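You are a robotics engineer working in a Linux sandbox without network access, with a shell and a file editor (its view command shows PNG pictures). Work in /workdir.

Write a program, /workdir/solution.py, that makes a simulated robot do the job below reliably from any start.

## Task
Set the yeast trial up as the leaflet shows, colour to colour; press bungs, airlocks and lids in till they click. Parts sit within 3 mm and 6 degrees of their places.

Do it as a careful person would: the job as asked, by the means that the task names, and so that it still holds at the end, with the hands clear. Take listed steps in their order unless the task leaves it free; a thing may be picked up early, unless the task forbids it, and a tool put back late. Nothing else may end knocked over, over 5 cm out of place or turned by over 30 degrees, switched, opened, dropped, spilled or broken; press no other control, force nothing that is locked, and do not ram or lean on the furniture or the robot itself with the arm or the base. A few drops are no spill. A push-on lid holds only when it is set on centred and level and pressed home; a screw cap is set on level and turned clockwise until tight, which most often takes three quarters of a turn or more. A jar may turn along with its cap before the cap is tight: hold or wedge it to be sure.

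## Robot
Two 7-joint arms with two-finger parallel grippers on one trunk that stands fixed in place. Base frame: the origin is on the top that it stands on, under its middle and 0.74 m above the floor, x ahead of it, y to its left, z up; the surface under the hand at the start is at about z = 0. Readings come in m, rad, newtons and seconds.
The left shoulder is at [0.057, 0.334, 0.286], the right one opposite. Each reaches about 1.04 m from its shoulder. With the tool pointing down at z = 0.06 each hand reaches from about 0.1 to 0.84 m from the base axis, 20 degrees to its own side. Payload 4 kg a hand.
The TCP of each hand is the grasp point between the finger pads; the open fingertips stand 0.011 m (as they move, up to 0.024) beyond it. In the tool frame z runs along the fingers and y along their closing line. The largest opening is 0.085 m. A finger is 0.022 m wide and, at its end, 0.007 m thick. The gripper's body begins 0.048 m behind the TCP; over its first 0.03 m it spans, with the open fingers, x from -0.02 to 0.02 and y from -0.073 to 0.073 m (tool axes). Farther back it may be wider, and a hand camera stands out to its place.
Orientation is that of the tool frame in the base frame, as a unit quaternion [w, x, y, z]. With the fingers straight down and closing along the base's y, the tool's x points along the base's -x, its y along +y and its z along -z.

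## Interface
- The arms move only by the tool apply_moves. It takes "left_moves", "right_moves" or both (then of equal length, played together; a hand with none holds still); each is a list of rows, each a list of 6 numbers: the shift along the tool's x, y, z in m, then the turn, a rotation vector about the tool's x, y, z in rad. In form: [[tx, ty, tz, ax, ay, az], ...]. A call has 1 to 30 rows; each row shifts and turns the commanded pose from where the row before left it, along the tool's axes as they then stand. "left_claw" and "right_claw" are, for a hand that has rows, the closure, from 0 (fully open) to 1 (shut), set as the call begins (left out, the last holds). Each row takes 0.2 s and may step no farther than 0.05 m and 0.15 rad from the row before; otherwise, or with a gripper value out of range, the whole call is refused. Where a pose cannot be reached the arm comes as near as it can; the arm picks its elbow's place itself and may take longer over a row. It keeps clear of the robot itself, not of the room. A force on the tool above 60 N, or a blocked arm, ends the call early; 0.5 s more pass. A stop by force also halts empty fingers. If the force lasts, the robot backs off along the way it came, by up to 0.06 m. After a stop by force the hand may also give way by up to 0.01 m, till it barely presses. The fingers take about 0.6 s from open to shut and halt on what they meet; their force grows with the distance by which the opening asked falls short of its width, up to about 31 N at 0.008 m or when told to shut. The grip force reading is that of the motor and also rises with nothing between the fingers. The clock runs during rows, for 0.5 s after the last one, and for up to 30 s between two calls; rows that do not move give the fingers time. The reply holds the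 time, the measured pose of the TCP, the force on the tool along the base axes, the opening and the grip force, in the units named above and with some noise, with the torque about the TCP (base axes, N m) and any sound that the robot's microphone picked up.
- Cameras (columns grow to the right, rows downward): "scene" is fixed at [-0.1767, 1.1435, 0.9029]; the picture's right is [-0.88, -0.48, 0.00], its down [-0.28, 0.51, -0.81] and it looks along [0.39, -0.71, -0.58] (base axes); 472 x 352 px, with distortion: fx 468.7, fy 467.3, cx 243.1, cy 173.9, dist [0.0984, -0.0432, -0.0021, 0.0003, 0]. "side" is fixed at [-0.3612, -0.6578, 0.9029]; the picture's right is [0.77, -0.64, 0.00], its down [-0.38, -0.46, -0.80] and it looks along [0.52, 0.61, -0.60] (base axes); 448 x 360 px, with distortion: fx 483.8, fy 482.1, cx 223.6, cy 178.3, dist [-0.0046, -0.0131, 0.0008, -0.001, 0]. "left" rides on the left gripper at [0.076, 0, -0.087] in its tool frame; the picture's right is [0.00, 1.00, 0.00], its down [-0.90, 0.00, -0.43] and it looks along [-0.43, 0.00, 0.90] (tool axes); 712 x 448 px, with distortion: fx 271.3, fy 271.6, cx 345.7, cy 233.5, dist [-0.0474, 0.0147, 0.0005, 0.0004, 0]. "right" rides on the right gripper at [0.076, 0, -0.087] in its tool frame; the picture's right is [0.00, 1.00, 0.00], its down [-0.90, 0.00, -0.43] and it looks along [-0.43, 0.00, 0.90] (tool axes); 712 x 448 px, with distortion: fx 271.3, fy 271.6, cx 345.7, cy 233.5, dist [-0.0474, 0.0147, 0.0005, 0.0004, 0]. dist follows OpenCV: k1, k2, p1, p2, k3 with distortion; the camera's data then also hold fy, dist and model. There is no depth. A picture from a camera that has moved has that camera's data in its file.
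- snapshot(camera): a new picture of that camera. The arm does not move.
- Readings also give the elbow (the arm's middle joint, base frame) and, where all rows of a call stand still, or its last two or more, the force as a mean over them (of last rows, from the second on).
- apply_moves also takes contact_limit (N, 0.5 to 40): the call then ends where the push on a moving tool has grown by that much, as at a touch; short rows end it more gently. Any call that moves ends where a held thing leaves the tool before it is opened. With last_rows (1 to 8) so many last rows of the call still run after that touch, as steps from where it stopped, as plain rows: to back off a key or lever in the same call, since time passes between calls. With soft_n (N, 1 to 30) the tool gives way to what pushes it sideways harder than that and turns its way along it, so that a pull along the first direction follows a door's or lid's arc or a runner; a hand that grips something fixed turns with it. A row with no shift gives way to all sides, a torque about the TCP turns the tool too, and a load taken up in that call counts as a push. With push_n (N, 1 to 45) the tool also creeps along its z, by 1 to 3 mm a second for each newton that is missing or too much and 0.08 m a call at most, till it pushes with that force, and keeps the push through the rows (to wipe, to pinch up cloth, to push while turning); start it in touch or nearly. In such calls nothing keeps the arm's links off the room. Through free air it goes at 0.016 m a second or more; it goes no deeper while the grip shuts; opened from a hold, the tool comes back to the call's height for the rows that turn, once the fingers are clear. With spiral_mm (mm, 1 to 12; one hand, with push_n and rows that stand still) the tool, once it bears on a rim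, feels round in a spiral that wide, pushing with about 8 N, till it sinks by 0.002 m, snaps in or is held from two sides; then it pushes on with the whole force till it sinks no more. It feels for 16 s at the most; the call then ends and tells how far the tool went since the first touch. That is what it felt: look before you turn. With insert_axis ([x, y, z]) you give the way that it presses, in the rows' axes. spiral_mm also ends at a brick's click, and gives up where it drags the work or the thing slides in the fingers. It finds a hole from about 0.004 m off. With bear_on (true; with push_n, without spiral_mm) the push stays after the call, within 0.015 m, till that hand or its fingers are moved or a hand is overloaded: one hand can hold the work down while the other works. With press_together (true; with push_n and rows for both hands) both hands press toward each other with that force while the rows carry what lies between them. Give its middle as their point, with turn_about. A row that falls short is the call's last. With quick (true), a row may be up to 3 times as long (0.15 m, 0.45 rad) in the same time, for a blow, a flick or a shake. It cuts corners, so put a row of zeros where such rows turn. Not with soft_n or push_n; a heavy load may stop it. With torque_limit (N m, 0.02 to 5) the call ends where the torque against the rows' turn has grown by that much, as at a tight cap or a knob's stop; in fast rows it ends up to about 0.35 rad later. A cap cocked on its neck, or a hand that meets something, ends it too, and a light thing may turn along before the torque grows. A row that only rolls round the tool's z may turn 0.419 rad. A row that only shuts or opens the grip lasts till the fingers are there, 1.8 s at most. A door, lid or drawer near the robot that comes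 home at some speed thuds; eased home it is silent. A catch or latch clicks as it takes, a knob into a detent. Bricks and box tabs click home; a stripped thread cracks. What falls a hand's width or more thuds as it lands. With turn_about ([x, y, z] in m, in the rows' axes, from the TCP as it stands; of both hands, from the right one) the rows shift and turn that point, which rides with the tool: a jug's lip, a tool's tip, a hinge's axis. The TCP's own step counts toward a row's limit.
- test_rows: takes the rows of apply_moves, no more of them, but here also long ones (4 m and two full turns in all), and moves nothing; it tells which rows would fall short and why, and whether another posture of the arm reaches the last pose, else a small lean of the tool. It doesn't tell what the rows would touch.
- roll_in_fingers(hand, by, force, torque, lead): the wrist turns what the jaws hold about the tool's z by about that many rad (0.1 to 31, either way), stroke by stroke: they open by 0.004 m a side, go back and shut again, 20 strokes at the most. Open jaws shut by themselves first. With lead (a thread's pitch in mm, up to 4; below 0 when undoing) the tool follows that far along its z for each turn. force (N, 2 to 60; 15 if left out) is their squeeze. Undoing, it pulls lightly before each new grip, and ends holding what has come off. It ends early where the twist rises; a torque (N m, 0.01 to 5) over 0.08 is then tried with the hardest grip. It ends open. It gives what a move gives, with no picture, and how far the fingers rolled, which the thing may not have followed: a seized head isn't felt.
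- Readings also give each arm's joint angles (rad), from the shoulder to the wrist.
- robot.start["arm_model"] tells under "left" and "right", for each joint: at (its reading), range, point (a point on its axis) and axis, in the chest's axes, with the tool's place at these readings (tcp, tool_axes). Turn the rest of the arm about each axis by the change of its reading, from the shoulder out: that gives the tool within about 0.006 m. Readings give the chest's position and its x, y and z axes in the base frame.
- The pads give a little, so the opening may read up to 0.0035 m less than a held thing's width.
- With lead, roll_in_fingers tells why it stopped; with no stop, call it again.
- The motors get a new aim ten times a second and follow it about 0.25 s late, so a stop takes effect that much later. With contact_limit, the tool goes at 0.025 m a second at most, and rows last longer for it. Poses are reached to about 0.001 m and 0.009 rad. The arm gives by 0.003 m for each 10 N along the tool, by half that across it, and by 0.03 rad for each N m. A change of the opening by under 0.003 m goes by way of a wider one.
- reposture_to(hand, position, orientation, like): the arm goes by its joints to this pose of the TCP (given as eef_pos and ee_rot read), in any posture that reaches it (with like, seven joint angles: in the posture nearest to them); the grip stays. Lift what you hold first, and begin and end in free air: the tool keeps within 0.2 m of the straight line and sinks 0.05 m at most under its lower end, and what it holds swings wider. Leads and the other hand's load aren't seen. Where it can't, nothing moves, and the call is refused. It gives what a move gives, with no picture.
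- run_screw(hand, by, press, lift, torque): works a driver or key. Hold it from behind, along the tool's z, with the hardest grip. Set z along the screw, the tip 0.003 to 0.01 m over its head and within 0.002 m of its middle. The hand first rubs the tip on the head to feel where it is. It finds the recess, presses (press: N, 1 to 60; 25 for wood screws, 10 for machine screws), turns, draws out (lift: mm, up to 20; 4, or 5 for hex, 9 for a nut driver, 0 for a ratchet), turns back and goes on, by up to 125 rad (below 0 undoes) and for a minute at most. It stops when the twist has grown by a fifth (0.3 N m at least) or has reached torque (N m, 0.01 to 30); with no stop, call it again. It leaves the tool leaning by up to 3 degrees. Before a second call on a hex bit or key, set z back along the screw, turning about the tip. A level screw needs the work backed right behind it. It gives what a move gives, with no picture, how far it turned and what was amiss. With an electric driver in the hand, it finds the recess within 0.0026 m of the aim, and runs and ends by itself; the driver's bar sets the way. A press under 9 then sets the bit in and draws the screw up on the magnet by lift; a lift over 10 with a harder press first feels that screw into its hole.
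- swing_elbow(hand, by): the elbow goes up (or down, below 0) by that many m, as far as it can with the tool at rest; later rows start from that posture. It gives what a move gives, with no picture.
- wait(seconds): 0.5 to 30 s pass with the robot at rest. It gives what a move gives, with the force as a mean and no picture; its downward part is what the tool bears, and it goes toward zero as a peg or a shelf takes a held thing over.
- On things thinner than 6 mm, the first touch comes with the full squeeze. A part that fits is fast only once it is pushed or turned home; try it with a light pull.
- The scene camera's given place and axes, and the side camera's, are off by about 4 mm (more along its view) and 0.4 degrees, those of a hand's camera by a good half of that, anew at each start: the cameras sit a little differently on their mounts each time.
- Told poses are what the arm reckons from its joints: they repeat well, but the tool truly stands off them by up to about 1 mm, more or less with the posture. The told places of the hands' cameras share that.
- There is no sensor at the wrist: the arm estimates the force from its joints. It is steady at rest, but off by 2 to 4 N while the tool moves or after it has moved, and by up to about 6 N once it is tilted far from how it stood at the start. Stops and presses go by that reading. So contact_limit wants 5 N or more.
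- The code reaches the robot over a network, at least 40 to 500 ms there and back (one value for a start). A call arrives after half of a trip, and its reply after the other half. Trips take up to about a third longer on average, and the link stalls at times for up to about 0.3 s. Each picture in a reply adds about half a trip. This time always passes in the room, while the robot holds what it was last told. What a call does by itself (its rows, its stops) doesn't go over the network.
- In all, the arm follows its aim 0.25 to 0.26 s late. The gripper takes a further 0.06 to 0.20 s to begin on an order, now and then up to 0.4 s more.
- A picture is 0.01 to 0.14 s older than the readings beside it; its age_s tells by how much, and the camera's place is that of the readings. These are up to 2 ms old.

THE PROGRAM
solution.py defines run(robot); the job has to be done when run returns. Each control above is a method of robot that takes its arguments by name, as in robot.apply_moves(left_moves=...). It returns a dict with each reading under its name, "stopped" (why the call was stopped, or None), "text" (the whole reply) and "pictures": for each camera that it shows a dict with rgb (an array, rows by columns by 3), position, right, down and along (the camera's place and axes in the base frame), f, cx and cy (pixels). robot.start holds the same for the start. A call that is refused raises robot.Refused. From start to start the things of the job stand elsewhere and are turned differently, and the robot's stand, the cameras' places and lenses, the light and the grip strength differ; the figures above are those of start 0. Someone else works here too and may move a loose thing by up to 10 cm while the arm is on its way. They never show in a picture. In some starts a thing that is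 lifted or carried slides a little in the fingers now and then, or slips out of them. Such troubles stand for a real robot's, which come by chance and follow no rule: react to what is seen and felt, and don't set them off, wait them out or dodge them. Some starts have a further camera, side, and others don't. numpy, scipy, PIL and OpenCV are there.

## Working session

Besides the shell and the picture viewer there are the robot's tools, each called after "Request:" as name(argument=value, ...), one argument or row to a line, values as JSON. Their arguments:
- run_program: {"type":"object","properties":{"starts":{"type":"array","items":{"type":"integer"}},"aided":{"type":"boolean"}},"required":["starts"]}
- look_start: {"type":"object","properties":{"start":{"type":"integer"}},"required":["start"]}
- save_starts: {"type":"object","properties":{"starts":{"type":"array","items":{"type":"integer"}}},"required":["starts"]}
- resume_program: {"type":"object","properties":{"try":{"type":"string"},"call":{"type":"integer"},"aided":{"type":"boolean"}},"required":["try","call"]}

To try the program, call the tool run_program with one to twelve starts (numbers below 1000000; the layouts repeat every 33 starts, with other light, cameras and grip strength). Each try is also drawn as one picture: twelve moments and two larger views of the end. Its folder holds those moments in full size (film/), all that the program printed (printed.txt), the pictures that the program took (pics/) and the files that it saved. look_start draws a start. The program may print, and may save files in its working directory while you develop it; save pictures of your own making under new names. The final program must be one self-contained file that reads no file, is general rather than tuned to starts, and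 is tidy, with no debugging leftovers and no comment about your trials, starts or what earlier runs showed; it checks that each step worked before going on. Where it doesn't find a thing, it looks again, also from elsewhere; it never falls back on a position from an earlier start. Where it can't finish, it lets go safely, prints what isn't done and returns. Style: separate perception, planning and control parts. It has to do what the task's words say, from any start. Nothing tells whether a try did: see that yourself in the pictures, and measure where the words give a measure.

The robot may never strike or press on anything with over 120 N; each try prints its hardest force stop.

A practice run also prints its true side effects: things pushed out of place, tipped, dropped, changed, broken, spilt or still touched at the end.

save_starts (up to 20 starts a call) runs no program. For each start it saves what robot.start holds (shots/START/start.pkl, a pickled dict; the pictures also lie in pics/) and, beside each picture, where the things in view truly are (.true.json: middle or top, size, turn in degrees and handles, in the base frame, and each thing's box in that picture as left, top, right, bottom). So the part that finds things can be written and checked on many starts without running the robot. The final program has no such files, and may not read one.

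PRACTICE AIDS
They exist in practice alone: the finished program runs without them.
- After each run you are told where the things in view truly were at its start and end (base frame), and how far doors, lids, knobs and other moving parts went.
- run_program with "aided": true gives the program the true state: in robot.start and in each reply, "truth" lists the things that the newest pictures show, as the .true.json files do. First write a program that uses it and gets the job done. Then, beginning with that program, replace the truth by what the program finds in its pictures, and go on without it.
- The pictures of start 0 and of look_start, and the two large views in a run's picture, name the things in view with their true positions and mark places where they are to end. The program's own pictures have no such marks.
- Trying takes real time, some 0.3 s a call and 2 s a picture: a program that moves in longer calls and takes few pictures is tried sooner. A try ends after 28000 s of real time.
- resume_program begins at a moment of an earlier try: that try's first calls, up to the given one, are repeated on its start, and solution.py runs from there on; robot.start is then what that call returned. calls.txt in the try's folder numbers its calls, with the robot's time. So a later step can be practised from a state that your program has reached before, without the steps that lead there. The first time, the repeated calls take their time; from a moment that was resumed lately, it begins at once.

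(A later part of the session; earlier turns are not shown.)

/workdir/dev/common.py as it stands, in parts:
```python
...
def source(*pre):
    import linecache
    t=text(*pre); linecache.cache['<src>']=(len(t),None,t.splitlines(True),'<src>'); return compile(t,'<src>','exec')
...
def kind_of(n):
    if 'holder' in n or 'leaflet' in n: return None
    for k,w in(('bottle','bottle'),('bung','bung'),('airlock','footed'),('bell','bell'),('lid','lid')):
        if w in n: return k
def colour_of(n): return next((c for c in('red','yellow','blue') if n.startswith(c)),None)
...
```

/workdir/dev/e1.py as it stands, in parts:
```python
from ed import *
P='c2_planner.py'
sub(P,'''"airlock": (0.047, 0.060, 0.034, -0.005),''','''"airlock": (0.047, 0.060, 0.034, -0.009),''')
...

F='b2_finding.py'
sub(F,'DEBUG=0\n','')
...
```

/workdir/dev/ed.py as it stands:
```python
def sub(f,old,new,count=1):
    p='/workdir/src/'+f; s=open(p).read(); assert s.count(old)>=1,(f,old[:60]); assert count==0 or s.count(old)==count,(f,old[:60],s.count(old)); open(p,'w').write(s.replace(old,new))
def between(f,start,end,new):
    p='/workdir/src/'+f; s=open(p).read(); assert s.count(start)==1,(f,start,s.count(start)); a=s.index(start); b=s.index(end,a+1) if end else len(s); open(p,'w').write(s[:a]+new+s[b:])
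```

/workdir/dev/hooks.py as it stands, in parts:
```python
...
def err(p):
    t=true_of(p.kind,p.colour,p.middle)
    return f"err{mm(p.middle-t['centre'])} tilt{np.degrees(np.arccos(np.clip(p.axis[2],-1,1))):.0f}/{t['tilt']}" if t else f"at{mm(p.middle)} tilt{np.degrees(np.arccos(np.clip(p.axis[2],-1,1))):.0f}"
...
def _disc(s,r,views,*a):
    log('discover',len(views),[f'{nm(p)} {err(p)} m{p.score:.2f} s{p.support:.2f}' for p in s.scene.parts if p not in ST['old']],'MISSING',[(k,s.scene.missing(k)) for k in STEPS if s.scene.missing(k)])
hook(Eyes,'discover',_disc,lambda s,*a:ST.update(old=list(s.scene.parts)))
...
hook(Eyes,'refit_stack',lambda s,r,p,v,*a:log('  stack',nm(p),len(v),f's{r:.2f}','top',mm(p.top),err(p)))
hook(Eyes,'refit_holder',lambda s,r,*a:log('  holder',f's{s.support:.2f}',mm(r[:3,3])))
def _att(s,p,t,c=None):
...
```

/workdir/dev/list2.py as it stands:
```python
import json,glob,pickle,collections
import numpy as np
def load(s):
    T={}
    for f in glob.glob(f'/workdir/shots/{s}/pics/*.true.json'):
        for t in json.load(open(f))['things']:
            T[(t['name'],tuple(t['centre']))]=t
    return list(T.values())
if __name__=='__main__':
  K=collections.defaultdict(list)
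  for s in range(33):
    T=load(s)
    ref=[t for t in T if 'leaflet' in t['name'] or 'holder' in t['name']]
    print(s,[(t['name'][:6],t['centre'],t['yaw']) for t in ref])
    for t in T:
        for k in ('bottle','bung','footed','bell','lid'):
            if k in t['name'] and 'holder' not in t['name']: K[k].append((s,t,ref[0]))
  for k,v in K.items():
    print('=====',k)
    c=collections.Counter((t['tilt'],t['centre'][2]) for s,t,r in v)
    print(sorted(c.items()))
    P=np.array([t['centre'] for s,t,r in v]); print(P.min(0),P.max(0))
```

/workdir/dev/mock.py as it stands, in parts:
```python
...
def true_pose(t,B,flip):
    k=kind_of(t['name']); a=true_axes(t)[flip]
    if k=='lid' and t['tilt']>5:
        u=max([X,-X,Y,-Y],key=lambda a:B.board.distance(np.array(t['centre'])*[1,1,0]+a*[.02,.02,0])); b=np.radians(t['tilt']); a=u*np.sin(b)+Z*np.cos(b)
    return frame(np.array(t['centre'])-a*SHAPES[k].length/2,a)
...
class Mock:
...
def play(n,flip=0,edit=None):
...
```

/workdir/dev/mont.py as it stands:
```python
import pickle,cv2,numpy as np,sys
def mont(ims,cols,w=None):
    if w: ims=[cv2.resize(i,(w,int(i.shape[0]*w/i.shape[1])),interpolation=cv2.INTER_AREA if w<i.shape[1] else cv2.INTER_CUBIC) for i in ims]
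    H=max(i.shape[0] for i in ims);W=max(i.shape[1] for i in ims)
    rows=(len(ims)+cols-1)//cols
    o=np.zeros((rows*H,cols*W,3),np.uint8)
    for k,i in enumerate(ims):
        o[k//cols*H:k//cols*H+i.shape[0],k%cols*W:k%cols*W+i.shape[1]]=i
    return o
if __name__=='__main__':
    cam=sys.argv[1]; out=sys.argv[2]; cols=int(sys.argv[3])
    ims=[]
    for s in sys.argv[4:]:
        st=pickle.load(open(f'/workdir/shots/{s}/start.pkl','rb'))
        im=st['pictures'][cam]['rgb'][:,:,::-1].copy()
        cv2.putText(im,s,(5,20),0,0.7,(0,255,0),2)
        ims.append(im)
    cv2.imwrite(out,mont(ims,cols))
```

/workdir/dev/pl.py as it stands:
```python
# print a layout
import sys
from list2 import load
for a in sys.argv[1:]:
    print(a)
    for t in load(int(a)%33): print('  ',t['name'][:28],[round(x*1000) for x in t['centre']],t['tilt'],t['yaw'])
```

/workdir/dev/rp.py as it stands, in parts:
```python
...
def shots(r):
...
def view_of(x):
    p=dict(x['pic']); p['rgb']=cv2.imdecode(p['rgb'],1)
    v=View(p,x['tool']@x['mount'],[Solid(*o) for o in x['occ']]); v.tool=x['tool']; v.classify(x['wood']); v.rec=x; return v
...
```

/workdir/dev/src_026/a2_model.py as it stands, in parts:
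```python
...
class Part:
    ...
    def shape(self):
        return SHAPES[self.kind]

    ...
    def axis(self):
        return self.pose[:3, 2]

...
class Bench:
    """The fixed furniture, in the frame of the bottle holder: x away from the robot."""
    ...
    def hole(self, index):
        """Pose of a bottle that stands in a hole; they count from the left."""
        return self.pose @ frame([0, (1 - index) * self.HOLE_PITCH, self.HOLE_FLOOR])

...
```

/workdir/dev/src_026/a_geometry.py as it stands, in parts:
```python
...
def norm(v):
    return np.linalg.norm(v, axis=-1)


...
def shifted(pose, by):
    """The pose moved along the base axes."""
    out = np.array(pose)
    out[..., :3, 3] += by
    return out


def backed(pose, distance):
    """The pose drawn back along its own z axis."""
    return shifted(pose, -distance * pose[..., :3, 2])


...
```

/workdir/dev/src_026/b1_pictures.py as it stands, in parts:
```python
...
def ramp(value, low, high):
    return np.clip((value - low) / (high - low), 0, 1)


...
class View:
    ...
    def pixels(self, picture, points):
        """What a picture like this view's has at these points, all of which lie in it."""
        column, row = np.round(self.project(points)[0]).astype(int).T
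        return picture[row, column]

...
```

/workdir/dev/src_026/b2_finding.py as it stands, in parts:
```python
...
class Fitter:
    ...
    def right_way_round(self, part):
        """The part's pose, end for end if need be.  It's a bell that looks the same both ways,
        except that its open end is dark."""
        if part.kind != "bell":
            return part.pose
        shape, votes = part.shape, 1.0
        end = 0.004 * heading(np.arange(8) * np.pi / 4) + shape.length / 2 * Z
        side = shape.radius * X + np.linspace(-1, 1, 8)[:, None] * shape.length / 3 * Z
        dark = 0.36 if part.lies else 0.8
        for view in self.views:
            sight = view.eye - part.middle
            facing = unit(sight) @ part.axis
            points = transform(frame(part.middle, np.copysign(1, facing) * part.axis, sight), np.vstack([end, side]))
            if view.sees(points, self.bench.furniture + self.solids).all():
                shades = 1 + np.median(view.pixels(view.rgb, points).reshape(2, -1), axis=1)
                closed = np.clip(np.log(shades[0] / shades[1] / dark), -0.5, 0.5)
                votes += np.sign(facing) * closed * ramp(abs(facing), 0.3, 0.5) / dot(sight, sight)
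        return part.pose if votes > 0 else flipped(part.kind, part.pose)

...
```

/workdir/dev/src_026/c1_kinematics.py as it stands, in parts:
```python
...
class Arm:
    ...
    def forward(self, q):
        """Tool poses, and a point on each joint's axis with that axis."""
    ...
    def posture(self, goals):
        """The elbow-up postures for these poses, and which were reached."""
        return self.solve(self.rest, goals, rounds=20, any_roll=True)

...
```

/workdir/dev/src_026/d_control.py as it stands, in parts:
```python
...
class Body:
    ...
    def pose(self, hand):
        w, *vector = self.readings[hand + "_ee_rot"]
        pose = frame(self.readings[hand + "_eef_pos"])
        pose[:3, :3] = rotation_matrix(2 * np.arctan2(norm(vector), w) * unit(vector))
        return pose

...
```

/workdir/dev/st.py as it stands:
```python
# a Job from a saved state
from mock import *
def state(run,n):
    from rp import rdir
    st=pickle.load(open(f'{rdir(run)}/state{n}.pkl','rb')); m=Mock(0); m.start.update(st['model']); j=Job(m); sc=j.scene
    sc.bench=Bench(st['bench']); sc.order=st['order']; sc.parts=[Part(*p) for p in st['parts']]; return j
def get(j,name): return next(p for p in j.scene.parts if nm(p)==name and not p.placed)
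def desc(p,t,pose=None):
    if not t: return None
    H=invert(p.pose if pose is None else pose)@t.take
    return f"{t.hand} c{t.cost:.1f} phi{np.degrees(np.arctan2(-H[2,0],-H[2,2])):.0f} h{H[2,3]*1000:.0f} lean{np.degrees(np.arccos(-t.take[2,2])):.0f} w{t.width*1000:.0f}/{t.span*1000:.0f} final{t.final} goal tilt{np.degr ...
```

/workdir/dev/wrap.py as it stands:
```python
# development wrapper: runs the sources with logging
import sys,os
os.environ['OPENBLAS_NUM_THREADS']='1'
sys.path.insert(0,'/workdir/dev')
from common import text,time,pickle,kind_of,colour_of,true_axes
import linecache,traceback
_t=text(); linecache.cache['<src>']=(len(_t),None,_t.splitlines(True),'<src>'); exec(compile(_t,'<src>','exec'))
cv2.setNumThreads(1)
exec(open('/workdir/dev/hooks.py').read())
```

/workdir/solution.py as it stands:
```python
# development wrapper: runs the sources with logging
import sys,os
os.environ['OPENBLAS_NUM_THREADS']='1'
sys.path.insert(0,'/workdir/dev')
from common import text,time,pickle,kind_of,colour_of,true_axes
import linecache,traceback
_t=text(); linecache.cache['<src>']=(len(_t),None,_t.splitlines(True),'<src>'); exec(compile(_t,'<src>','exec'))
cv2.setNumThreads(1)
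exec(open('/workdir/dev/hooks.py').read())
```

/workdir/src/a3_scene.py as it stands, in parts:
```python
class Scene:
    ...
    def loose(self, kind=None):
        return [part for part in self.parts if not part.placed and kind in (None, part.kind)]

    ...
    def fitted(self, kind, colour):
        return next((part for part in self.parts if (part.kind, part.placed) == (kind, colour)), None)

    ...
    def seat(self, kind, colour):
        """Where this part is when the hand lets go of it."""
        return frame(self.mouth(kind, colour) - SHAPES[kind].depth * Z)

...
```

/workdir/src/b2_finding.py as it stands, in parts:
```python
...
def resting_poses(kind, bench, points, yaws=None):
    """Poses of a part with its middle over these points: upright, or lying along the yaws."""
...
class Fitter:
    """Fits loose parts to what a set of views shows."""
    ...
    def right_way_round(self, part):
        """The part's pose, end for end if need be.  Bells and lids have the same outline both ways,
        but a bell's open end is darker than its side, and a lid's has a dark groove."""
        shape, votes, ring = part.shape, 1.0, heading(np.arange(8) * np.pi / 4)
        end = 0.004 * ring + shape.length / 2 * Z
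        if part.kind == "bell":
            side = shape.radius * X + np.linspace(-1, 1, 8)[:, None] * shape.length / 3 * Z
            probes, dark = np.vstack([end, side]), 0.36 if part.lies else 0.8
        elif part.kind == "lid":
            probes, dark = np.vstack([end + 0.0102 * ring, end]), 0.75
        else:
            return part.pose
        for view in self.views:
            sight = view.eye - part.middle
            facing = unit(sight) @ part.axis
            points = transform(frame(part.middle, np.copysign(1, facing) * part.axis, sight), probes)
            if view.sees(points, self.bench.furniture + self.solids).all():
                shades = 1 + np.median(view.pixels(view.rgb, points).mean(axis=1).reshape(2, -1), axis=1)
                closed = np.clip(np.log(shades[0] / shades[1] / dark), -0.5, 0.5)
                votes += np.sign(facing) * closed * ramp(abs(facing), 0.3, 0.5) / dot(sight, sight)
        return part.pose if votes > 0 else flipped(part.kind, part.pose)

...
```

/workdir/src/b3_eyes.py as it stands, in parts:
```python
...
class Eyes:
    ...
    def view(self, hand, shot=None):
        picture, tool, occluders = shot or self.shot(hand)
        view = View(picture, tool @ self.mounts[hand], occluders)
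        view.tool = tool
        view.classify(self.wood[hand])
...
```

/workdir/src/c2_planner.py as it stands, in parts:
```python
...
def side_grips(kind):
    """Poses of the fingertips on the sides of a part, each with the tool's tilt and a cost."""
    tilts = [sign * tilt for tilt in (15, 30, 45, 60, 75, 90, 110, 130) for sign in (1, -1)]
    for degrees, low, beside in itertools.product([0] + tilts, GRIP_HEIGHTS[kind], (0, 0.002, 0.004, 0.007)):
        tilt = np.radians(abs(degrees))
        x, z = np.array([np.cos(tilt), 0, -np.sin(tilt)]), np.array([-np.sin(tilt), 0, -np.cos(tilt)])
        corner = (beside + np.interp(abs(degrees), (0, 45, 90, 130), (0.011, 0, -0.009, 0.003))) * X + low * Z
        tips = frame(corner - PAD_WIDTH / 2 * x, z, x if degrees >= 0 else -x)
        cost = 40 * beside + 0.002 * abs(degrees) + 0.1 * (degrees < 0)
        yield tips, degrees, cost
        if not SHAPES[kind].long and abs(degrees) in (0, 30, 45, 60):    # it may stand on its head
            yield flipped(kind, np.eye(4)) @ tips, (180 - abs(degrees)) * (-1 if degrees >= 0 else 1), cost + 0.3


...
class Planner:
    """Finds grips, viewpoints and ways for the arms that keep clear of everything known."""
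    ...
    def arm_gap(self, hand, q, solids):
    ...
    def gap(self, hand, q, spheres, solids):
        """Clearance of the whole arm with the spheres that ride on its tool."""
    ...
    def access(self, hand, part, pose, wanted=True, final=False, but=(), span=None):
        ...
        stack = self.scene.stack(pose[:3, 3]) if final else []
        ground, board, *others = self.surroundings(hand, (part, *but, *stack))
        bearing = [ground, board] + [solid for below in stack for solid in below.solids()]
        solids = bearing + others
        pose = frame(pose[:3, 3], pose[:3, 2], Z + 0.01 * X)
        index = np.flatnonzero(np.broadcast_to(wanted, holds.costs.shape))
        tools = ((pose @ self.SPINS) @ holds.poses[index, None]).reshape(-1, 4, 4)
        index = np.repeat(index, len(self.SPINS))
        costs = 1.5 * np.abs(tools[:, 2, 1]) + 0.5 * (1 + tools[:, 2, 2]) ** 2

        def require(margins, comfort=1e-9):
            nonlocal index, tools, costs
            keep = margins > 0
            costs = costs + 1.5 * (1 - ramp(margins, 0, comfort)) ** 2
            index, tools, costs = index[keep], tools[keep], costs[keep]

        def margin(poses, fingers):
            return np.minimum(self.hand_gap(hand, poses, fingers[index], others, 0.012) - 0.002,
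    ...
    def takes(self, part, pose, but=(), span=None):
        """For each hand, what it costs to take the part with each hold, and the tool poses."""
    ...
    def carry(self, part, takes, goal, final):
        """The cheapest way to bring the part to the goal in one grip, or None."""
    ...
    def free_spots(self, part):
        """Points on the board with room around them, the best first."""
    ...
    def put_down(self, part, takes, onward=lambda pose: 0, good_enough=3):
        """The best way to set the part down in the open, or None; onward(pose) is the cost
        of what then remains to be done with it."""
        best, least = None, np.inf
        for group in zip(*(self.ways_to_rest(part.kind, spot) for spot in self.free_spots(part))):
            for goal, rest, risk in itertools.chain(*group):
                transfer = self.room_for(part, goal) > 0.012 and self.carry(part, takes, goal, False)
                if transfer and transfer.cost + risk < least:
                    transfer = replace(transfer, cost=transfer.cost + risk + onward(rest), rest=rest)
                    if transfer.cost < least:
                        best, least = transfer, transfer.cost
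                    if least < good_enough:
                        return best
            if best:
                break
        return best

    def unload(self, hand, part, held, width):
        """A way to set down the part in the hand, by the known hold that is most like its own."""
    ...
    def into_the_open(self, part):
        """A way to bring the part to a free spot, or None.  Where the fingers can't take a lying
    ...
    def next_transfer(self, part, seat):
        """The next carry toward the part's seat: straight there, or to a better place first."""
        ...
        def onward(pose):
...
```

```bash
cd /workdir/dev; python3 - <<'E'
from ed import *
sub('b2_finding.py','view.pixels(view.rgb, points).mean(axis=1).reshape(2, -1)','view.pixels(view.rgb, points).reshape(2, -1)')
s=open('hooks.py').read()
s=s.replace("{err(p)} m{p.score:.2f} s{p.support:.2f}'","{err(p)}'").replace("f's{s.support:.2f}',","")
open('hooks.py','w').write(s)
E
cat > t58.py <<'E'
from rp import *
import collections
S=collections.Counter()
for r in sorted(glob.glob('/workdir/runs/02[56]*')):
    for x in shots(r.split('/')[-1]):
        if x['load'] or x['bench'] is None: continue
        v=None; eye=(x['tool']@x['mount'])[:3,3]; PP=[Part(*p) for p in x['parts']]
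        for p in PP:
            if p.kind!='lid' or p.placed or norm(eye-p.middle)>.5: continue
            T=[t for t in x['truth'] or [] if kind_of(t['name'])=='lid' and colour_of(t['name'])==p.colour and norm(p.middle-t['centre'])<.004]
            if not T or p.lies: continue
            v=v or view_of(x); F=Fitter([v],Bench(x['bench']),[q for q in PP if q is not p and norm(q.middle-p.middle)<.15])
            fl=F.right_way_round(p) is not p.pose; wrong=(T[0]['tilt']>90)!=(p.axis[2]<0)
            S[wrong,fl]+=1
            if fl and not wrong: print(r[-7:],x['n'],p.colour,round(norm(eye-p.middle),2),p.axis.round(2))
print(S)
E
export OPENBLAS_NUM_THREADS=1; (python3 t58.py > t58.out 2>&1 &); time python3 mock.py 5 7 12 14 25 20 21 28 31 0 3 4; cat t58.out
```

```text
5 cpu66 t756 rep10 gap20 y-bung l down c3.7 phi-60 lean24; r-bung l down c2.4 phi45 lean39; --bell l down c3.8 phi-60 lean60 
7 cpu55 t712 rep11 gap18 y-bung l down c5.5 phi-75 lean17; SETBACK found no clear way 
12 cpu56 t767 rep11 gap18 --bell l down c0.1 phi15 lean15; --bell l down c0.1 phi15 lean15; y-bung r down c3.7 phi-60 lean24 
14 cpu66 t519 rep7 gap1 y-bung r down c0.1 phi15 lean15; r-bung l down c3.1 phi-60 lean28; STUCK the airlock for the red bottle won't go in Not done: red airlock, blue airlock, red bell, yellow bell, 
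25 cpu45 t659 rep5 gap18 b-bung l down c2.1 phi30 lean54 
20 cpu61 t717 rep9 gap12 --bell r down c5.4 phi-75 lean14; b-lid r down c1.7 phi45 lean11 
21 cpu56 t809 rep9 gap23 r-airlock r down c2.5 phi-90 lean14; --bell l down c2.5 phi45 lean44; y-lid r down c1.7 phi45 lean17; b-lid l down c1.8 phi15 lean35 
28 cpu68 t861 rep14 gap12 y-lid l down c0.3 phi15 lean15; --bell l down c2.5 phi-60 lean29; --bell l down c30.9 phi-120 lean31; --bell l down c2.2 phi45 lean45 
31 cpu43 t393 rep4 gap22 STUCK the airlock for the yellow bottle won't go in Not done: red airlock, yellow airlock, blue airlock, red bel
Still running in the background as job /tmp/bash_jobs.1000/323a56a76a7e (pid 7807).
```

```bash
cd /workdir/dev; cat t58.out; cat > t59.py <<'E'
from common import *
def table(G):
    out={}
    for k in G['STEPS']:
        h=G['holds_for'](k); out[k]={}
        for P,w,c,f in zip(h.poses,h.widths,h.costs,h.fitting_costs):
            out[k].setdefault(int(round(np.degrees(np.arctan2(-P[2,0],-P[2,2])))),[]).append(f"{P[2,3]*1000:.0f}/{w*1000:.0f}:{c:.1f}")
    return out
G={}; exec(source(),G); T=table(G)
for k in sys.argv[1:]:
    print(k,sum(map(len,T[k].values())))
    for a in sorted(T[k]):
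        if a>=0: print('  ',a,' '.join(T[k][a]))
E
export OPENBLAS_NUM_THREADS=1; python3 t59.py airlock bung; python3 pl.py 14 | grep -i footed;  python3 pl.py 31 | grep -i footed
```

```text
Counter({(np.False_, False): 2413, (np.True_, True): 2})
airlock 156
   0 71/32:0.0 71/32:0.1 71/32:0.2 71/32:0.3 84/32:0.0 84/32:0.1 84/32:0.2 84/32:0.3
   15 73/32:0.0 73/32:0.1 73/32:0.2 73/32:0.3 86/32:0.0 86/32:0.1 86/32:0.2 86/32:0.3
   30 73/32:0.1 73/32:0.1 73/32:0.2 73/32:0.3 86/32:0.1 86/32:0.1 86/32:0.2 86/32:0.3 60/32:0.1 60/32:0.2 60/32:0.3
   45 72/32:0.1 72/32:0.2 72/32:0.2 72/32:0.4 85/32:0.1 85/32:0.2 85/32:0.2 85/32:0.4 59/32:0.1 59/32:0.2 59/32:0.2 59/32:0.4 16/15:0.1
   60 68/32:0.1 68/32:0.2 68/32:0.3 68/32:0.4 81/32:0.1 81/32:0.2 81/32:0.3 81/32:0.4 55/32:0.1 55/32:0.2 55/32:0.3 55/32:0.4 13/7:0.3 13/7:0.4
   75 64/32:0.1 64/32:0.2 64/32:0.3 64/32:1.1 77/32:0.1 77/32:0.2 77/32:0.3 77/32:1.1 51/32:0.1 51/32:0.2 51/32:0.3 51/32:1.1 8/7:0.1 8/7:0.2 8/7:0.3 8/7:1.1
   90 58/32:0.2 58/32:0.3 58/32:0.9 71/32:0.2 71/32:0.3 71/32:0.9 45/32:0.2 45/32:0.3 45/32:0.9 2/7:0.2 2/7:0.3 2/7:0.9
bung 150
   0 43/27:0.0 43/27:0.1 43/27:0.2 43/27:0.3 35/27:0.0 35/27:0.1 35/27:0.2 35/27:0.3 28/27:0.0 28/27:0.1 28/27:0.2 28/27:0.3 15/30:2.0 15/30:2.0
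   15 45/27:0.2 45/27:0.4 45/27:0.5 45/27:0.9 37/27:0.0 37/27:0.1 37/27:0.2 37/27:0.3 30/27:0.0 30/27:0.1 30/27:0.2 30/27:0.3
   30 46/27:0.2 46/27:0.7 46/27:1.2 38/27:0.1 38/27:0.1 38/27:0.2 38/27:0.3 31/27:0.1 31/27:0.1 31/27:0.2 31/27:0.3
   45 44/27:0.1 44/27:0.6 44/27:1.4 36/27:0.1 36/27:0.2 36/27:0.2 36/27:0.4 29/27:0.1 29/27:0.2 29/27:0.2 29/26:0.4
   60 41/27:0.3 41/27:0.5 41/27:1.2 33/27:0.1 33/27:0.2 33/27:0.3 33/27:0.8 26/27:0.1 26/27:0.2 26/27:0.3 26/26:0.4
   75 36/27:0.3 36/27:0.4 36/27:1.0 28/27:0.1 28/27:0.2 28/27:0.4 28/27:1.4 21/26:0.1 21/26:0.2 21/26:0.3 21/26:1.1
   90 30/27:0.2 30/27:0.3 30/27:0.9 22/27:0.2 22/27:0.3 22/27:0.9 15/26:0.2 15/26:0.3 15/26:0.9
   120 -11/22:1.2 -3/24:1.0 4/26:1.0
   red-footed airlock [499, -95, 28] 90 -106.0
   yellow-footed airlock [230, 72, 28] 90 -146.0
   blue-footed airlock [411, -263, 28] 90 16.0
   red-footed airlock [537, -176, 44] 0 -59.0
   yellow-footed airlock [492, 68, 28] 90 -125.0
   blue-footed airlock [397, -255, 28] 90 137.0
```

```bash
cd /workdir/dev; cat /tmp/bash_jobs.1000/323a56a76a7e/stdout | tail -8; cat > t60.py <<'E'
import sys,common,glob
if sys.argv[1]=='old':
    common.text=lambda *p:''.join(open(f).read() for f in sorted(glob.glob('/workdir/dev/src_026/*.py'),key=lambda f:f.replace('_','0',1) if f.split('/')[-1][1]=='_' else f))
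from st import *
for n,name in((14,'r-airlock'),(31,'y-airlock')):
  for flip in(0,1):
    m=Mock(n); B=m.true.bench; j=Job(m); sc=j.scene; sc.bench=B
    sc.parts=[Part(kind_of(t['name']),colour_of(t['name']),true_pose(t,B,flip)) for t in load(n%33) if kind_of(t['name'])]
    p=get(j,name); print(n,flip,(p.pose[:3,3]-B.pose[:3,3]).round(3),(p.top-B.pose[:3,3]).round(3),desc(p,j.planner.into_the_open(p)))
E
export OPENBLAS_NUM_THREADS=1; python3 t60.py old & python3 t60.py new > t60.out; wait; cat t60.out
```

```text
12 cpu56 t767 rep11 gap18 --bell l down c0.1 phi15 lean15; --bell l down c0.1 phi15 lean15; y-bung r down c3.7 phi-60 lean24 
14 cpu66 t519 rep7 gap1 y-bung r down c0.1 phi15 lean15; r-bung l down c3.1 phi-60 lean28; STUCK the airlock for the red bottle won't go in Not done: red airlock, blue airlock, red bell, yellow bell, 
25 cpu45 t659 rep5 gap18 b-bung l down c2.1 phi30 lean54 
20 cpu61 t717 rep9 gap12 --bell r down c5.4 phi-75 lean14; b-lid r down c1.7 phi45 lean11 
21 cpu56 t809 rep9 gap23 r-airlock r down c2.5 phi-90 lean14; --bell l down c2.5 phi45 lean44; y-lid r down c1.7 phi45 lean17; b-lid l down c1.8 phi15 lean35 
28 cpu68 t861 rep14 gap12 y-lid l down c0.3 phi15 lean15; --bell l down c2.5 phi-60 lean29; --bell l down c30.9 phi-120 lean31; --bell l down c2.2 phi45 lean45 
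31 cpu43 t393 rep4 gap22 STUCK the airlock for the yellow bottle won't go in Not done: red airlock, yellow airlock, blue airlock, red bel
0 cpu51 t723 rep7 gap22 y-bung l down c0.2 phi30 lean30; r-lid l down c2.5 phi15 lean41; b-lid r down c1.7 phi45 lean13 
14 0 [ 0.057 -0.113  0.028] [ 0.141 -0.137  0.028] left c2.9 phi-110 h36 lean25 w32/32 finalFalse goal tilt90
14 1 [ 0.141 -0.137  0.028] [ 0.057 -0.113  0.028] right c0.5 phi60 h55 lean30 w32/32 finalFalse goal tilt90
31 0 [0.056 0.013 0.028] [ 0.128 -0.037  0.028] right c1.2 phi110 h36 lean20 w32/32 finalFalse goal tilt90
31 1 [ 0.128 -0.037  0.028] [0.056 0.013 0.028] right c1.0 phi60 h55 lean30 w32/32 finalFalse goal tilt90
14 0 [ 0.057 -0.113  0.028] [ 0.141 -0.137  0.028] None
14 1 [ 0.141 -0.137  0.028] [ 0.057 -0.113  0.028] right c0.5 phi60 h55 lean30 w32/32 finalFalse goal tilt90
31 0 [0.056 0.013 0.028] [ 0.128 -0.037  0.028] None
31 1 [ 0.128 -0.037  0.028] [0.056 0.013 0.028] right c1.0 phi60 h55 lean30 w32/32 finalFalse goal tilt90
```

```bash
cd /workdir/dev; kill -- -$(cat /tmp/bash_jobs.1000/323a56a76a7e/pid) 2>/dev/null; python3 - <<'E'
from ed import *
sub('c2_planner.py','(0.011, 0, -0.009, 0.003)','(0.011, 0, -0.009, -0.015)')
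E
export OPENBLAS_NUM_THREADS=1; python3 t59.py airlock bung bell lid bottle| grep -E "^[a-z]|  1[0-9][0-9]"; python3 t60.py new
```

```text
airlock 212
   110 49/32:0.2 49/32:0.3 49/32:0.4 49/32:1.0 62/32:0.2 62/32:0.3 62/32:0.4 62/32:1.0 36/32:0.2 36/32:0.3 36/32:0.4 36/32:1.0 -7/7:0.2 -7/7:0.6 -7/7:1.2
   130 40/32:0.3 40/32:0.3 40/32:0.4 40/32:0.5 53/32:0.3 53/32:0.3 53/32:0.4 53/32:0.5 27/32:0.3 27/32:0.3 27/32:0.4 27/32:0.5 -17/7:1.2
bung 170
   110 21/27:0.2 21/27:0.4 21/27:1.0 13/27:0.5 13/27:1.2 6/25:0.5 6/26:1.3
   120 -11/22:1.2 -3/24:1.0 4/26:1.0
   130 12/27:0.4 12/27:0.9 12/27:1.4
bell 270
   110 27/20:0.2 27/20:0.3 27/20:0.4 27/20:1.0 18/20:0.2 18/20:0.3 18/20:0.4 18/20:1.0 11/20:0.2 11/20:0.3 11/20:0.4 11/20:1.0
   120 -11/20:0.7 -11/20:0.9 -11/20:1.6 -2/20:0.5 -2/20:0.6 -2/20:0.7 -2/20:1.0 5/20:0.5 5/20:0.6 5/20:0.7 5/20:0.8
   130 18/20:0.3 18/20:0.3 18/20:0.4 18/20:0.5 9/20:0.3 9/20:0.3 9/20:0.4 9/20:0.5 2/20:0.3 2/20:0.3 2/20:0.4 2/20:0.5
   135 -14/20:0.5 -14/20:1.0 -14/20:1.8 -5/20:0.5 -5/20:0.6 -5/20:0.6 -5/20:0.8 2/20:0.5 2/20:0.6 2/20:0.6 2/20:0.8
   150 -16/20:0.6 -16/20:1.1 -16/20:1.6 -7/20:0.5 -7/20:0.5 -7/20:0.6 -7/20:0.7 0/20:0.5 0/20:0.5 0/20:0.6 0/20:0.7
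lid 162
   110 5/38:0.2 5/38:0.3 5/38:0.4 5/38:1.1 -2/38:0.2 -2/38:0.3 -2/38:0.7
   120 -11/38:0.7 -11/38:0.9 -11/38:1.7 -4/38:0.5 -4/38:0.6 -4/38:0.7 -4/38:1.5
   130 -4/38:0.3 -4/38:0.3 -4/38:0.4 -4/38:0.5 -11/38:0.3 -11/38:0.3 -11/38:1.0
   135 -14/38:0.5 -14/38:1.3 -7/38:0.5 -7/38:0.6 -7/38:0.6 -7/38:0.9
   150 -15/38:0.8 -15/38:1.3 -9/38:0.5 -9/38:0.5 -9/38:0.6 -9/38:0.7
bottle 113
   110 118/34:0.2 118/34:0.3 118/33:0.4 118/32:1.0 53/57:0.2 53/57:0.3 53/57:0.4 53/57:1.0
   130 46/57:0.3 46/57:0.3 46/57:0.4 46/57:0.5
14 0 [ 0.057 -0.113  0.028] [ 0.141 -0.137  0.028] left c0.5 phi110 h36 lean20 w32/32 finalFalse goal tilt90
14 1 [ 0.141 -0.137  0.028] [ 0.057 -0.113  0.028] right c0.5 phi60 h55 lean30 w32/32 finalFalse goal tilt90
31 0 [0.056 0.013 0.028] [ 0.128 -0.037  0.028] right c0.8 phi110 h36 lean20 w32/32 finalFalse goal tilt90
31 1 [ 0.128 -0.037  0.028] [0.056 0.013 0.028] right c1.0 phi60 h55 lean30 w32/32 finalFalse goal tilt90
```

```bash
cd /workdir/dev; export OPENBLAS_NUM_THREADS=1; (FLIP=1 python3 mock.py 9 28 > m1.out 2>&1 &) ; python3 mock.py 14 31 24; sleep 5; cat m1.out; cp wrap.py ../solution.py
```

```text
14 cpu58 t791 rep13 gap13 y-bung r down c0.1 phi15 lean15; r-airlock l down c0.7 phi110 lean20; r-bung l down c3.1 phi-60 lean28 
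31 cpu59 t751 rep8 gap21 y-airlock r down c0.8 phi110 lean20; --bell r down c5.7 phi-75 lean20; SETBACK found no clear way; SETBACK found no clear way 
24 cpu55 t724 rep12 gap21 b-airlock l down c2.2 phi-54 lean33 SKEW46; r-bottle l down c5.2 phi90 lean15 
9 cpu66 t812 rep15 gap14 y-lid l down c0.9 phi-30 lean30; y-airlock l down c2.4 phi-75 lean21; y-bottle l down c5.4 phi-90 lean0; y-airlock l down c2.7 phi-75 lean15 
28 cpu81 t912 rep6 gap9 y-lid l down c0.3 phi15 lean15; r-airlock l fit c2.7 phi90 lean15; --bell r down c22.6 phi110 lean21; --bell r down c22.4 phi90 lean0; --bell r down c22.4 phi90 lean0; --bell r down c22.4 phi90 lean0; --bell r down c22.4 phi90 lean0; --bell r down c22.4 phi90 lean0; --bell r down c22.4 phi90 lean0; --bell r down c22.4 phi90 lean0; --bell r down c22.4 phi90 lean0; STUCK the bell for the red bottle won't go in Not done: red bell, blue bell, red lid, yellow lid, blue lid
```

```bash
cd /workdir/dev; python3 pl.py 28; cat > t61.py <<'E'
from st import *
n=28; m=Mock(n); B=m.true.bench; j=Job(m); sc=j.scene; sc.bench=B; pl=j.planner
sc.parts=[Part(kind_of(t['name']),colour_of(t['name']),true_pose(t,B,1)) for t in load(n%33) if kind_of(t['name'])]
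for k in STEPS[:3]:
    for c in COLOURS:
        p=[q for q in sc.parts if (q.kind,q.colour)==(k,c)][0]; p.pose=shifted(B.hole(COLOURS.index(c)),p.shape.seat*Z); p.placed=c
for p in sc.loose('bell'):
    print(p.middle,p.axis,[s.round(3) for s in pl.free_spots(p)])
    for i in range(4):
        t=pl.next_transfer(p,sc.seat('bell','red')); print('  ',desc(p,t),t.rest[:3,3],t.rest[:3,2])
        if t.final: break
        p.pose=t.rest
E
export OPENBLAS_NUM_THREADS=1; python3 t61.py
```

```text
28
   red-labelled trial bottle [169, 186, 80] 0 66.0
   airlock bell [99, -65, 10] 89 -84.0
   yellow-labelled trial bottle [373, 498, 80] 0 -147.0
   airlock bell [181, -19, 30] 0 -72.0
   blue-labelled trial bottle [437, 353, 80] 0 127.0
   airlock bell [193, -375, 10] 89 -177.0
   red bung [242, 191, 27] 0 -72.0
   red-footed airlock [441, -200, 28] 90 130.0
   red airlock lid [150, -264, 19] 0 -144.0
   yellow bung [317, 318, 27] 0 44.0
   yellow-footed airlock [406, -369, 44] 0 -52.0
   yellow airlock lid [435, 8, 19] 0 -97.0
   blue bung [250, 431, 27] 0 -118.0
   blue-footed airlock [470, -285, 44] 0 -142.0
   blue airlock lid [343, -232, 19] 0 114.0
   yeast trial leaflet [583, 76, 233] 0 -90.0
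[ 0.099 -0.065  0.01 ] [-0.9944 -0.1045  0.0175] [array([0.195, 0.08 , 0.   ]), array([0.18, 0.2 , 0.  ]), array([ 0.195, -0.115,  0.   ]), array([0.225, 0.305, 0.   ])]
   right c22.6 phi110 h27 lean21 w20/20 finalFalse goal tilt90 [0.243  0.305  0.0218] [-1.  0.  0.]
   right c22.4 phi90 h20 lean0 w20/20 finalFalse goal tilt90 [0.243  0.305  0.0218] [-1.  0.  0.]
   right c22.4 phi90 h20 lean0 w20/20 finalFalse goal tilt90 [0.243  0.305  0.0218] [-1.  0.  0.]
   right c22.4 phi90 h20 lean0 w20/20 finalFalse goal tilt90 [0.243  0.305  0.0218] [-1.  0.  0.]
[ 0.181 -0.019  0.03 ] [0. 0. 1.] [array([0.195, 0.08 , 0.   ]), array([ 0.18, -0.04,  0.  ]), array([0.18, 0.2 , 0.  ]), array([ 0.225, -0.145,  0.   ])]
   left c0.0 phi-0 h50 lean0 w20/20 finalTrue goal tilt0 [0.35  0.172 0.215] [0. 0. 1.]
[ 0.193 -0.375  0.01 ] [-0.0523  0.9985  0.0175] [array([0.195, 0.08 , 0.   ]), array([0.18, 0.2 , 0.  ]), array([ 0.195, -0.115,  0.   ]), array([0.315, 0.335, 0.   ])]
   left c2.0 phi45 h34 lean44 w20/20 finalFalse goal tilt0 [0.195 0.08  0.012] [0. 0. 1.]
   right c0.0 phi-0 h50 lean0 w20/20 finalTrue goal tilt0 [0.35  0.172 0.215] [0. 0. 1.]
```

```bash
cd /workdir/dev; python3 - <<'E'
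from ed import *
between('c2_planner.py','''        def onward(pose):
''','''        staged = self.put_down''','''        def onward(pose):
            """A short part is best stood upright before it is fitted."""
            final = part.shape.long or pose[2, 2] > 0.9
            goal = seat if final else resting_poses(part.kind, self.scene.bench, pose[None, :3, 3])[0]
            transfer = self.carry(part, self.takes(part, pose), goal, final)
            return (1.5 if final else 3) + transfer.cost if transfer else 20.0
''')
E
cat > t62.py <<'E'
from mock import *
import traceback
_r=Planner.route
def r(s,hand,start,goal,spheres,solids):
    c=_r(s,hand,start,goal,spheres,solids)
    if c is None:
        arm=s.arms[hand]; q,ok=arm.posture(goal[None]); here=arm.forward(start)[0][0]
        print('NOWAY',[f.name for f in traceback.extract_stack()[-5:-1]],hand,'from',here[:3,3].round(3),here[:3,2].round(2),start.round(2),s.gap(hand,start[None],spheres,solids),'\n   to',goal[:3,3].round(3),goal[:3,2].round(2),q.round(2),ok,s.gap(hand,q,spheres,solids),s.arm_gap(hand,q,solids))
    return c
Planner.route=r
for n in sys.argv[1:]: play(int(n),int(os.environ.get('FLIP',0)))
E
export OPENBLAS_NUM_THREADS=1; (python3 t61.py > m1.out; python3 t62.py 7 >> m1.out) & python3 t62.py 31; wait; cat m1.out
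```

```text
NOWAY ['take', 'engage', 'park', 'travel'] right from [ 0.135 -0.115  0.064] [ 0.97  0.   -0.26] [-0.03 -1.62 -2.05  2.2  -0.37  0.81 -1.81] [0.0176] 
   to [ 0.21 -0.59  0.38] [-0. -0. -1.] [[-0.55 -0.05  0.48  1.67  0.02  1.52 -0.02]] [ True] [0.03] [0.03]
NOWAY ['take', 'engage', 'park', 'travel'] right from [ 0.135 -0.115  0.064] [ 0.97  0.   -0.26] [-0.03 -1.62 -2.05  2.2  -0.37  0.81 -1.81] [0.0176] 
   to [ 0.21 -0.59  0.38] [-0. -0. -1.] [[-0.55 -0.05  0.48  1.67  0.02  1.52 -0.02]] [ True] [0.03] [0.03]
31 cpu56 t751 rep8 gap21 y-airlock r down c0.8 phi110 lean20; --bell r down c5.7 phi-75 lean20; SETBACK found no clear way; SETBACK found no clear way 
[ 0.099 -0.065  0.01 ] [-0.9944 -0.1045  0.0175] [array([0.195, 0.08 , 0.   ]), array([0.18, 0.2 , 0.  ]), array([ 0.195, -0.115,  0.   ]), array([0.225, 0.305, 0.   ])]
   left c6.1 phi110 h11 lean21 w20/20 finalFalse goal tilt90 [ 0.177  -0.115   0.0218] [1. 0. 0.]
   left c2.1 phi45 h41 lean45 w20/20 finalFalse goal tilt0 [0.195 0.08  0.012] [0. 0. 1.]
   right c0.0 phi-0 h50 lean0 w20/20 finalTrue goal tilt0 [0.35  0.172 0.215] [0. 0. 1.]
[ 0.181 -0.019  0.03 ] [0. 0. 1.] [array([ 0.18, -0.01,  0.  ]), array([0.18, 0.17, 0.  ]), array([ 0.21, -0.13,  0.  ]), array([0.225, 0.305, 0.   ])]
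   left c0.0 phi-0 h50 lean0 w20/20 finalTrue goal tilt0 [0.35  0.172 0.215] [0. 0. 1.]
[ 0.193 -0.375  0.01 ] [-0.0523  0.9985  0.0175] [array([0.18, 0.17, 0.  ]), array([ 0.195, -0.115,  0.   ]), array([0.225, 0.305, 0.   ]), array([0.345, 0.335, 0.   ])]
   left c2.0 phi45 h34 lean44 w20/20 finalFalse goal tilt0 [0.18  0.17  0.012] [0. 0. 1.]
   right c0.0 phi-0 h50 lean0 w20/20 finalTrue goal tilt0 [0.35  0.172 0.215] [0. 0. 1.]
NOWAY ['attempt', 'attempt', 'take', 'travel'] left from [ 0.187 -0.144  0.067] [ 0.93  0.25 -0.26] [ 1.62  1.34 -0.46  1.28  1.28  1.91 -2.79] [0.03] 
   to [ 0.275 -0.12   0.145] [ 0.  0. -1.] [[ 0.97  0.62 -0.25  1.56  0.17  0.98  0.04]] [ True] [0.03] [0.03]
7 cpu53 t712 rep11 gap18 y-bung l down c5.5 phi-75 lean17; SETBACK found no clear way 
```

```bash
cd /workdir/dev; python3 - <<'E'
from ed import *
P='c2_planner.py'
sub(P,'''            if best:
                break
        return best

    def unload''','''            if least < good_enough + 2:
                break
        return best

    def unload''')
sub(P,'''        costs = 1.5 * np.abs(tools[:, 2, 1]) + 0.5 * (1 + tools[:, 2, 2]) ** 2
''','''        low_wrist = 1 - ramp(backed(tools, 0.2)[:, 2, 3], 0.08, 0.14)
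        costs = 1.5 * np.abs(tools[:, 2, 1]) + 0.5 * (1 + tools[:, 2, 2]) ** 2 + 5 * low_wrist
''')
E
export OPENBLAS_NUM_THREADS=1; (python3 t62.py 7 20 9 > m1.out; FLIP=1 python3 t62.py 9 >> m1.out) & python3 t62.py 31 24 5 14; wait; cat m1.out
```

```text
31 cpu58 t785 rep6 gap20 y-airlock r down c0.8 phi110 lean20; --bell l down c6.1 phi110 lean21; --bell l down c2.4 phi45 lean45 
24 cpu52 t724 rep12 gap21 b-airlock l down c2.2 phi-54 lean33 SKEW46; r-bottle l down c5.2 phi90 lean15 
5 cpu54 t756 rep10 gap20 y-bung l down c3.7 phi-60 lean24; r-bung l down c2.4 phi45 lean39; --bell l down c3.8 phi-60 lean60 
14 cpu52 t791 rep13 gap13 y-bung r down c0.1 phi15 lean15; r-airlock l down c0.7 phi110 lean20; r-bung l down c3.1 phi-60 lean28 
7 cpu55 t747 rep12 gap18 y-bung l down c7.0 phi-90 lean16; y-bung l down c2.0 phi45 lean39 
20 cpu64 t787 rep12 gap20 --bell r down c6.1 phi-90 lean1; --bell r down c2.2 phi45 lean45; b-lid r down c1.7 phi45 lean11 
9 cpu51 t731 rep17 gap17 y-lid l down c0.9 phi-30 lean30; y-airlock l down c1.5 phi-46 lean33 SKEW70 
9 cpu59 t812 rep15 gap14 y-lid l down c0.9 phi-30 lean30; y-airlock l down c2.4 phi-75 lean21; y-bottle l down c5.4 phi-90 lean0; y-airlock l down c2.7 phi-75 lean15 
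```

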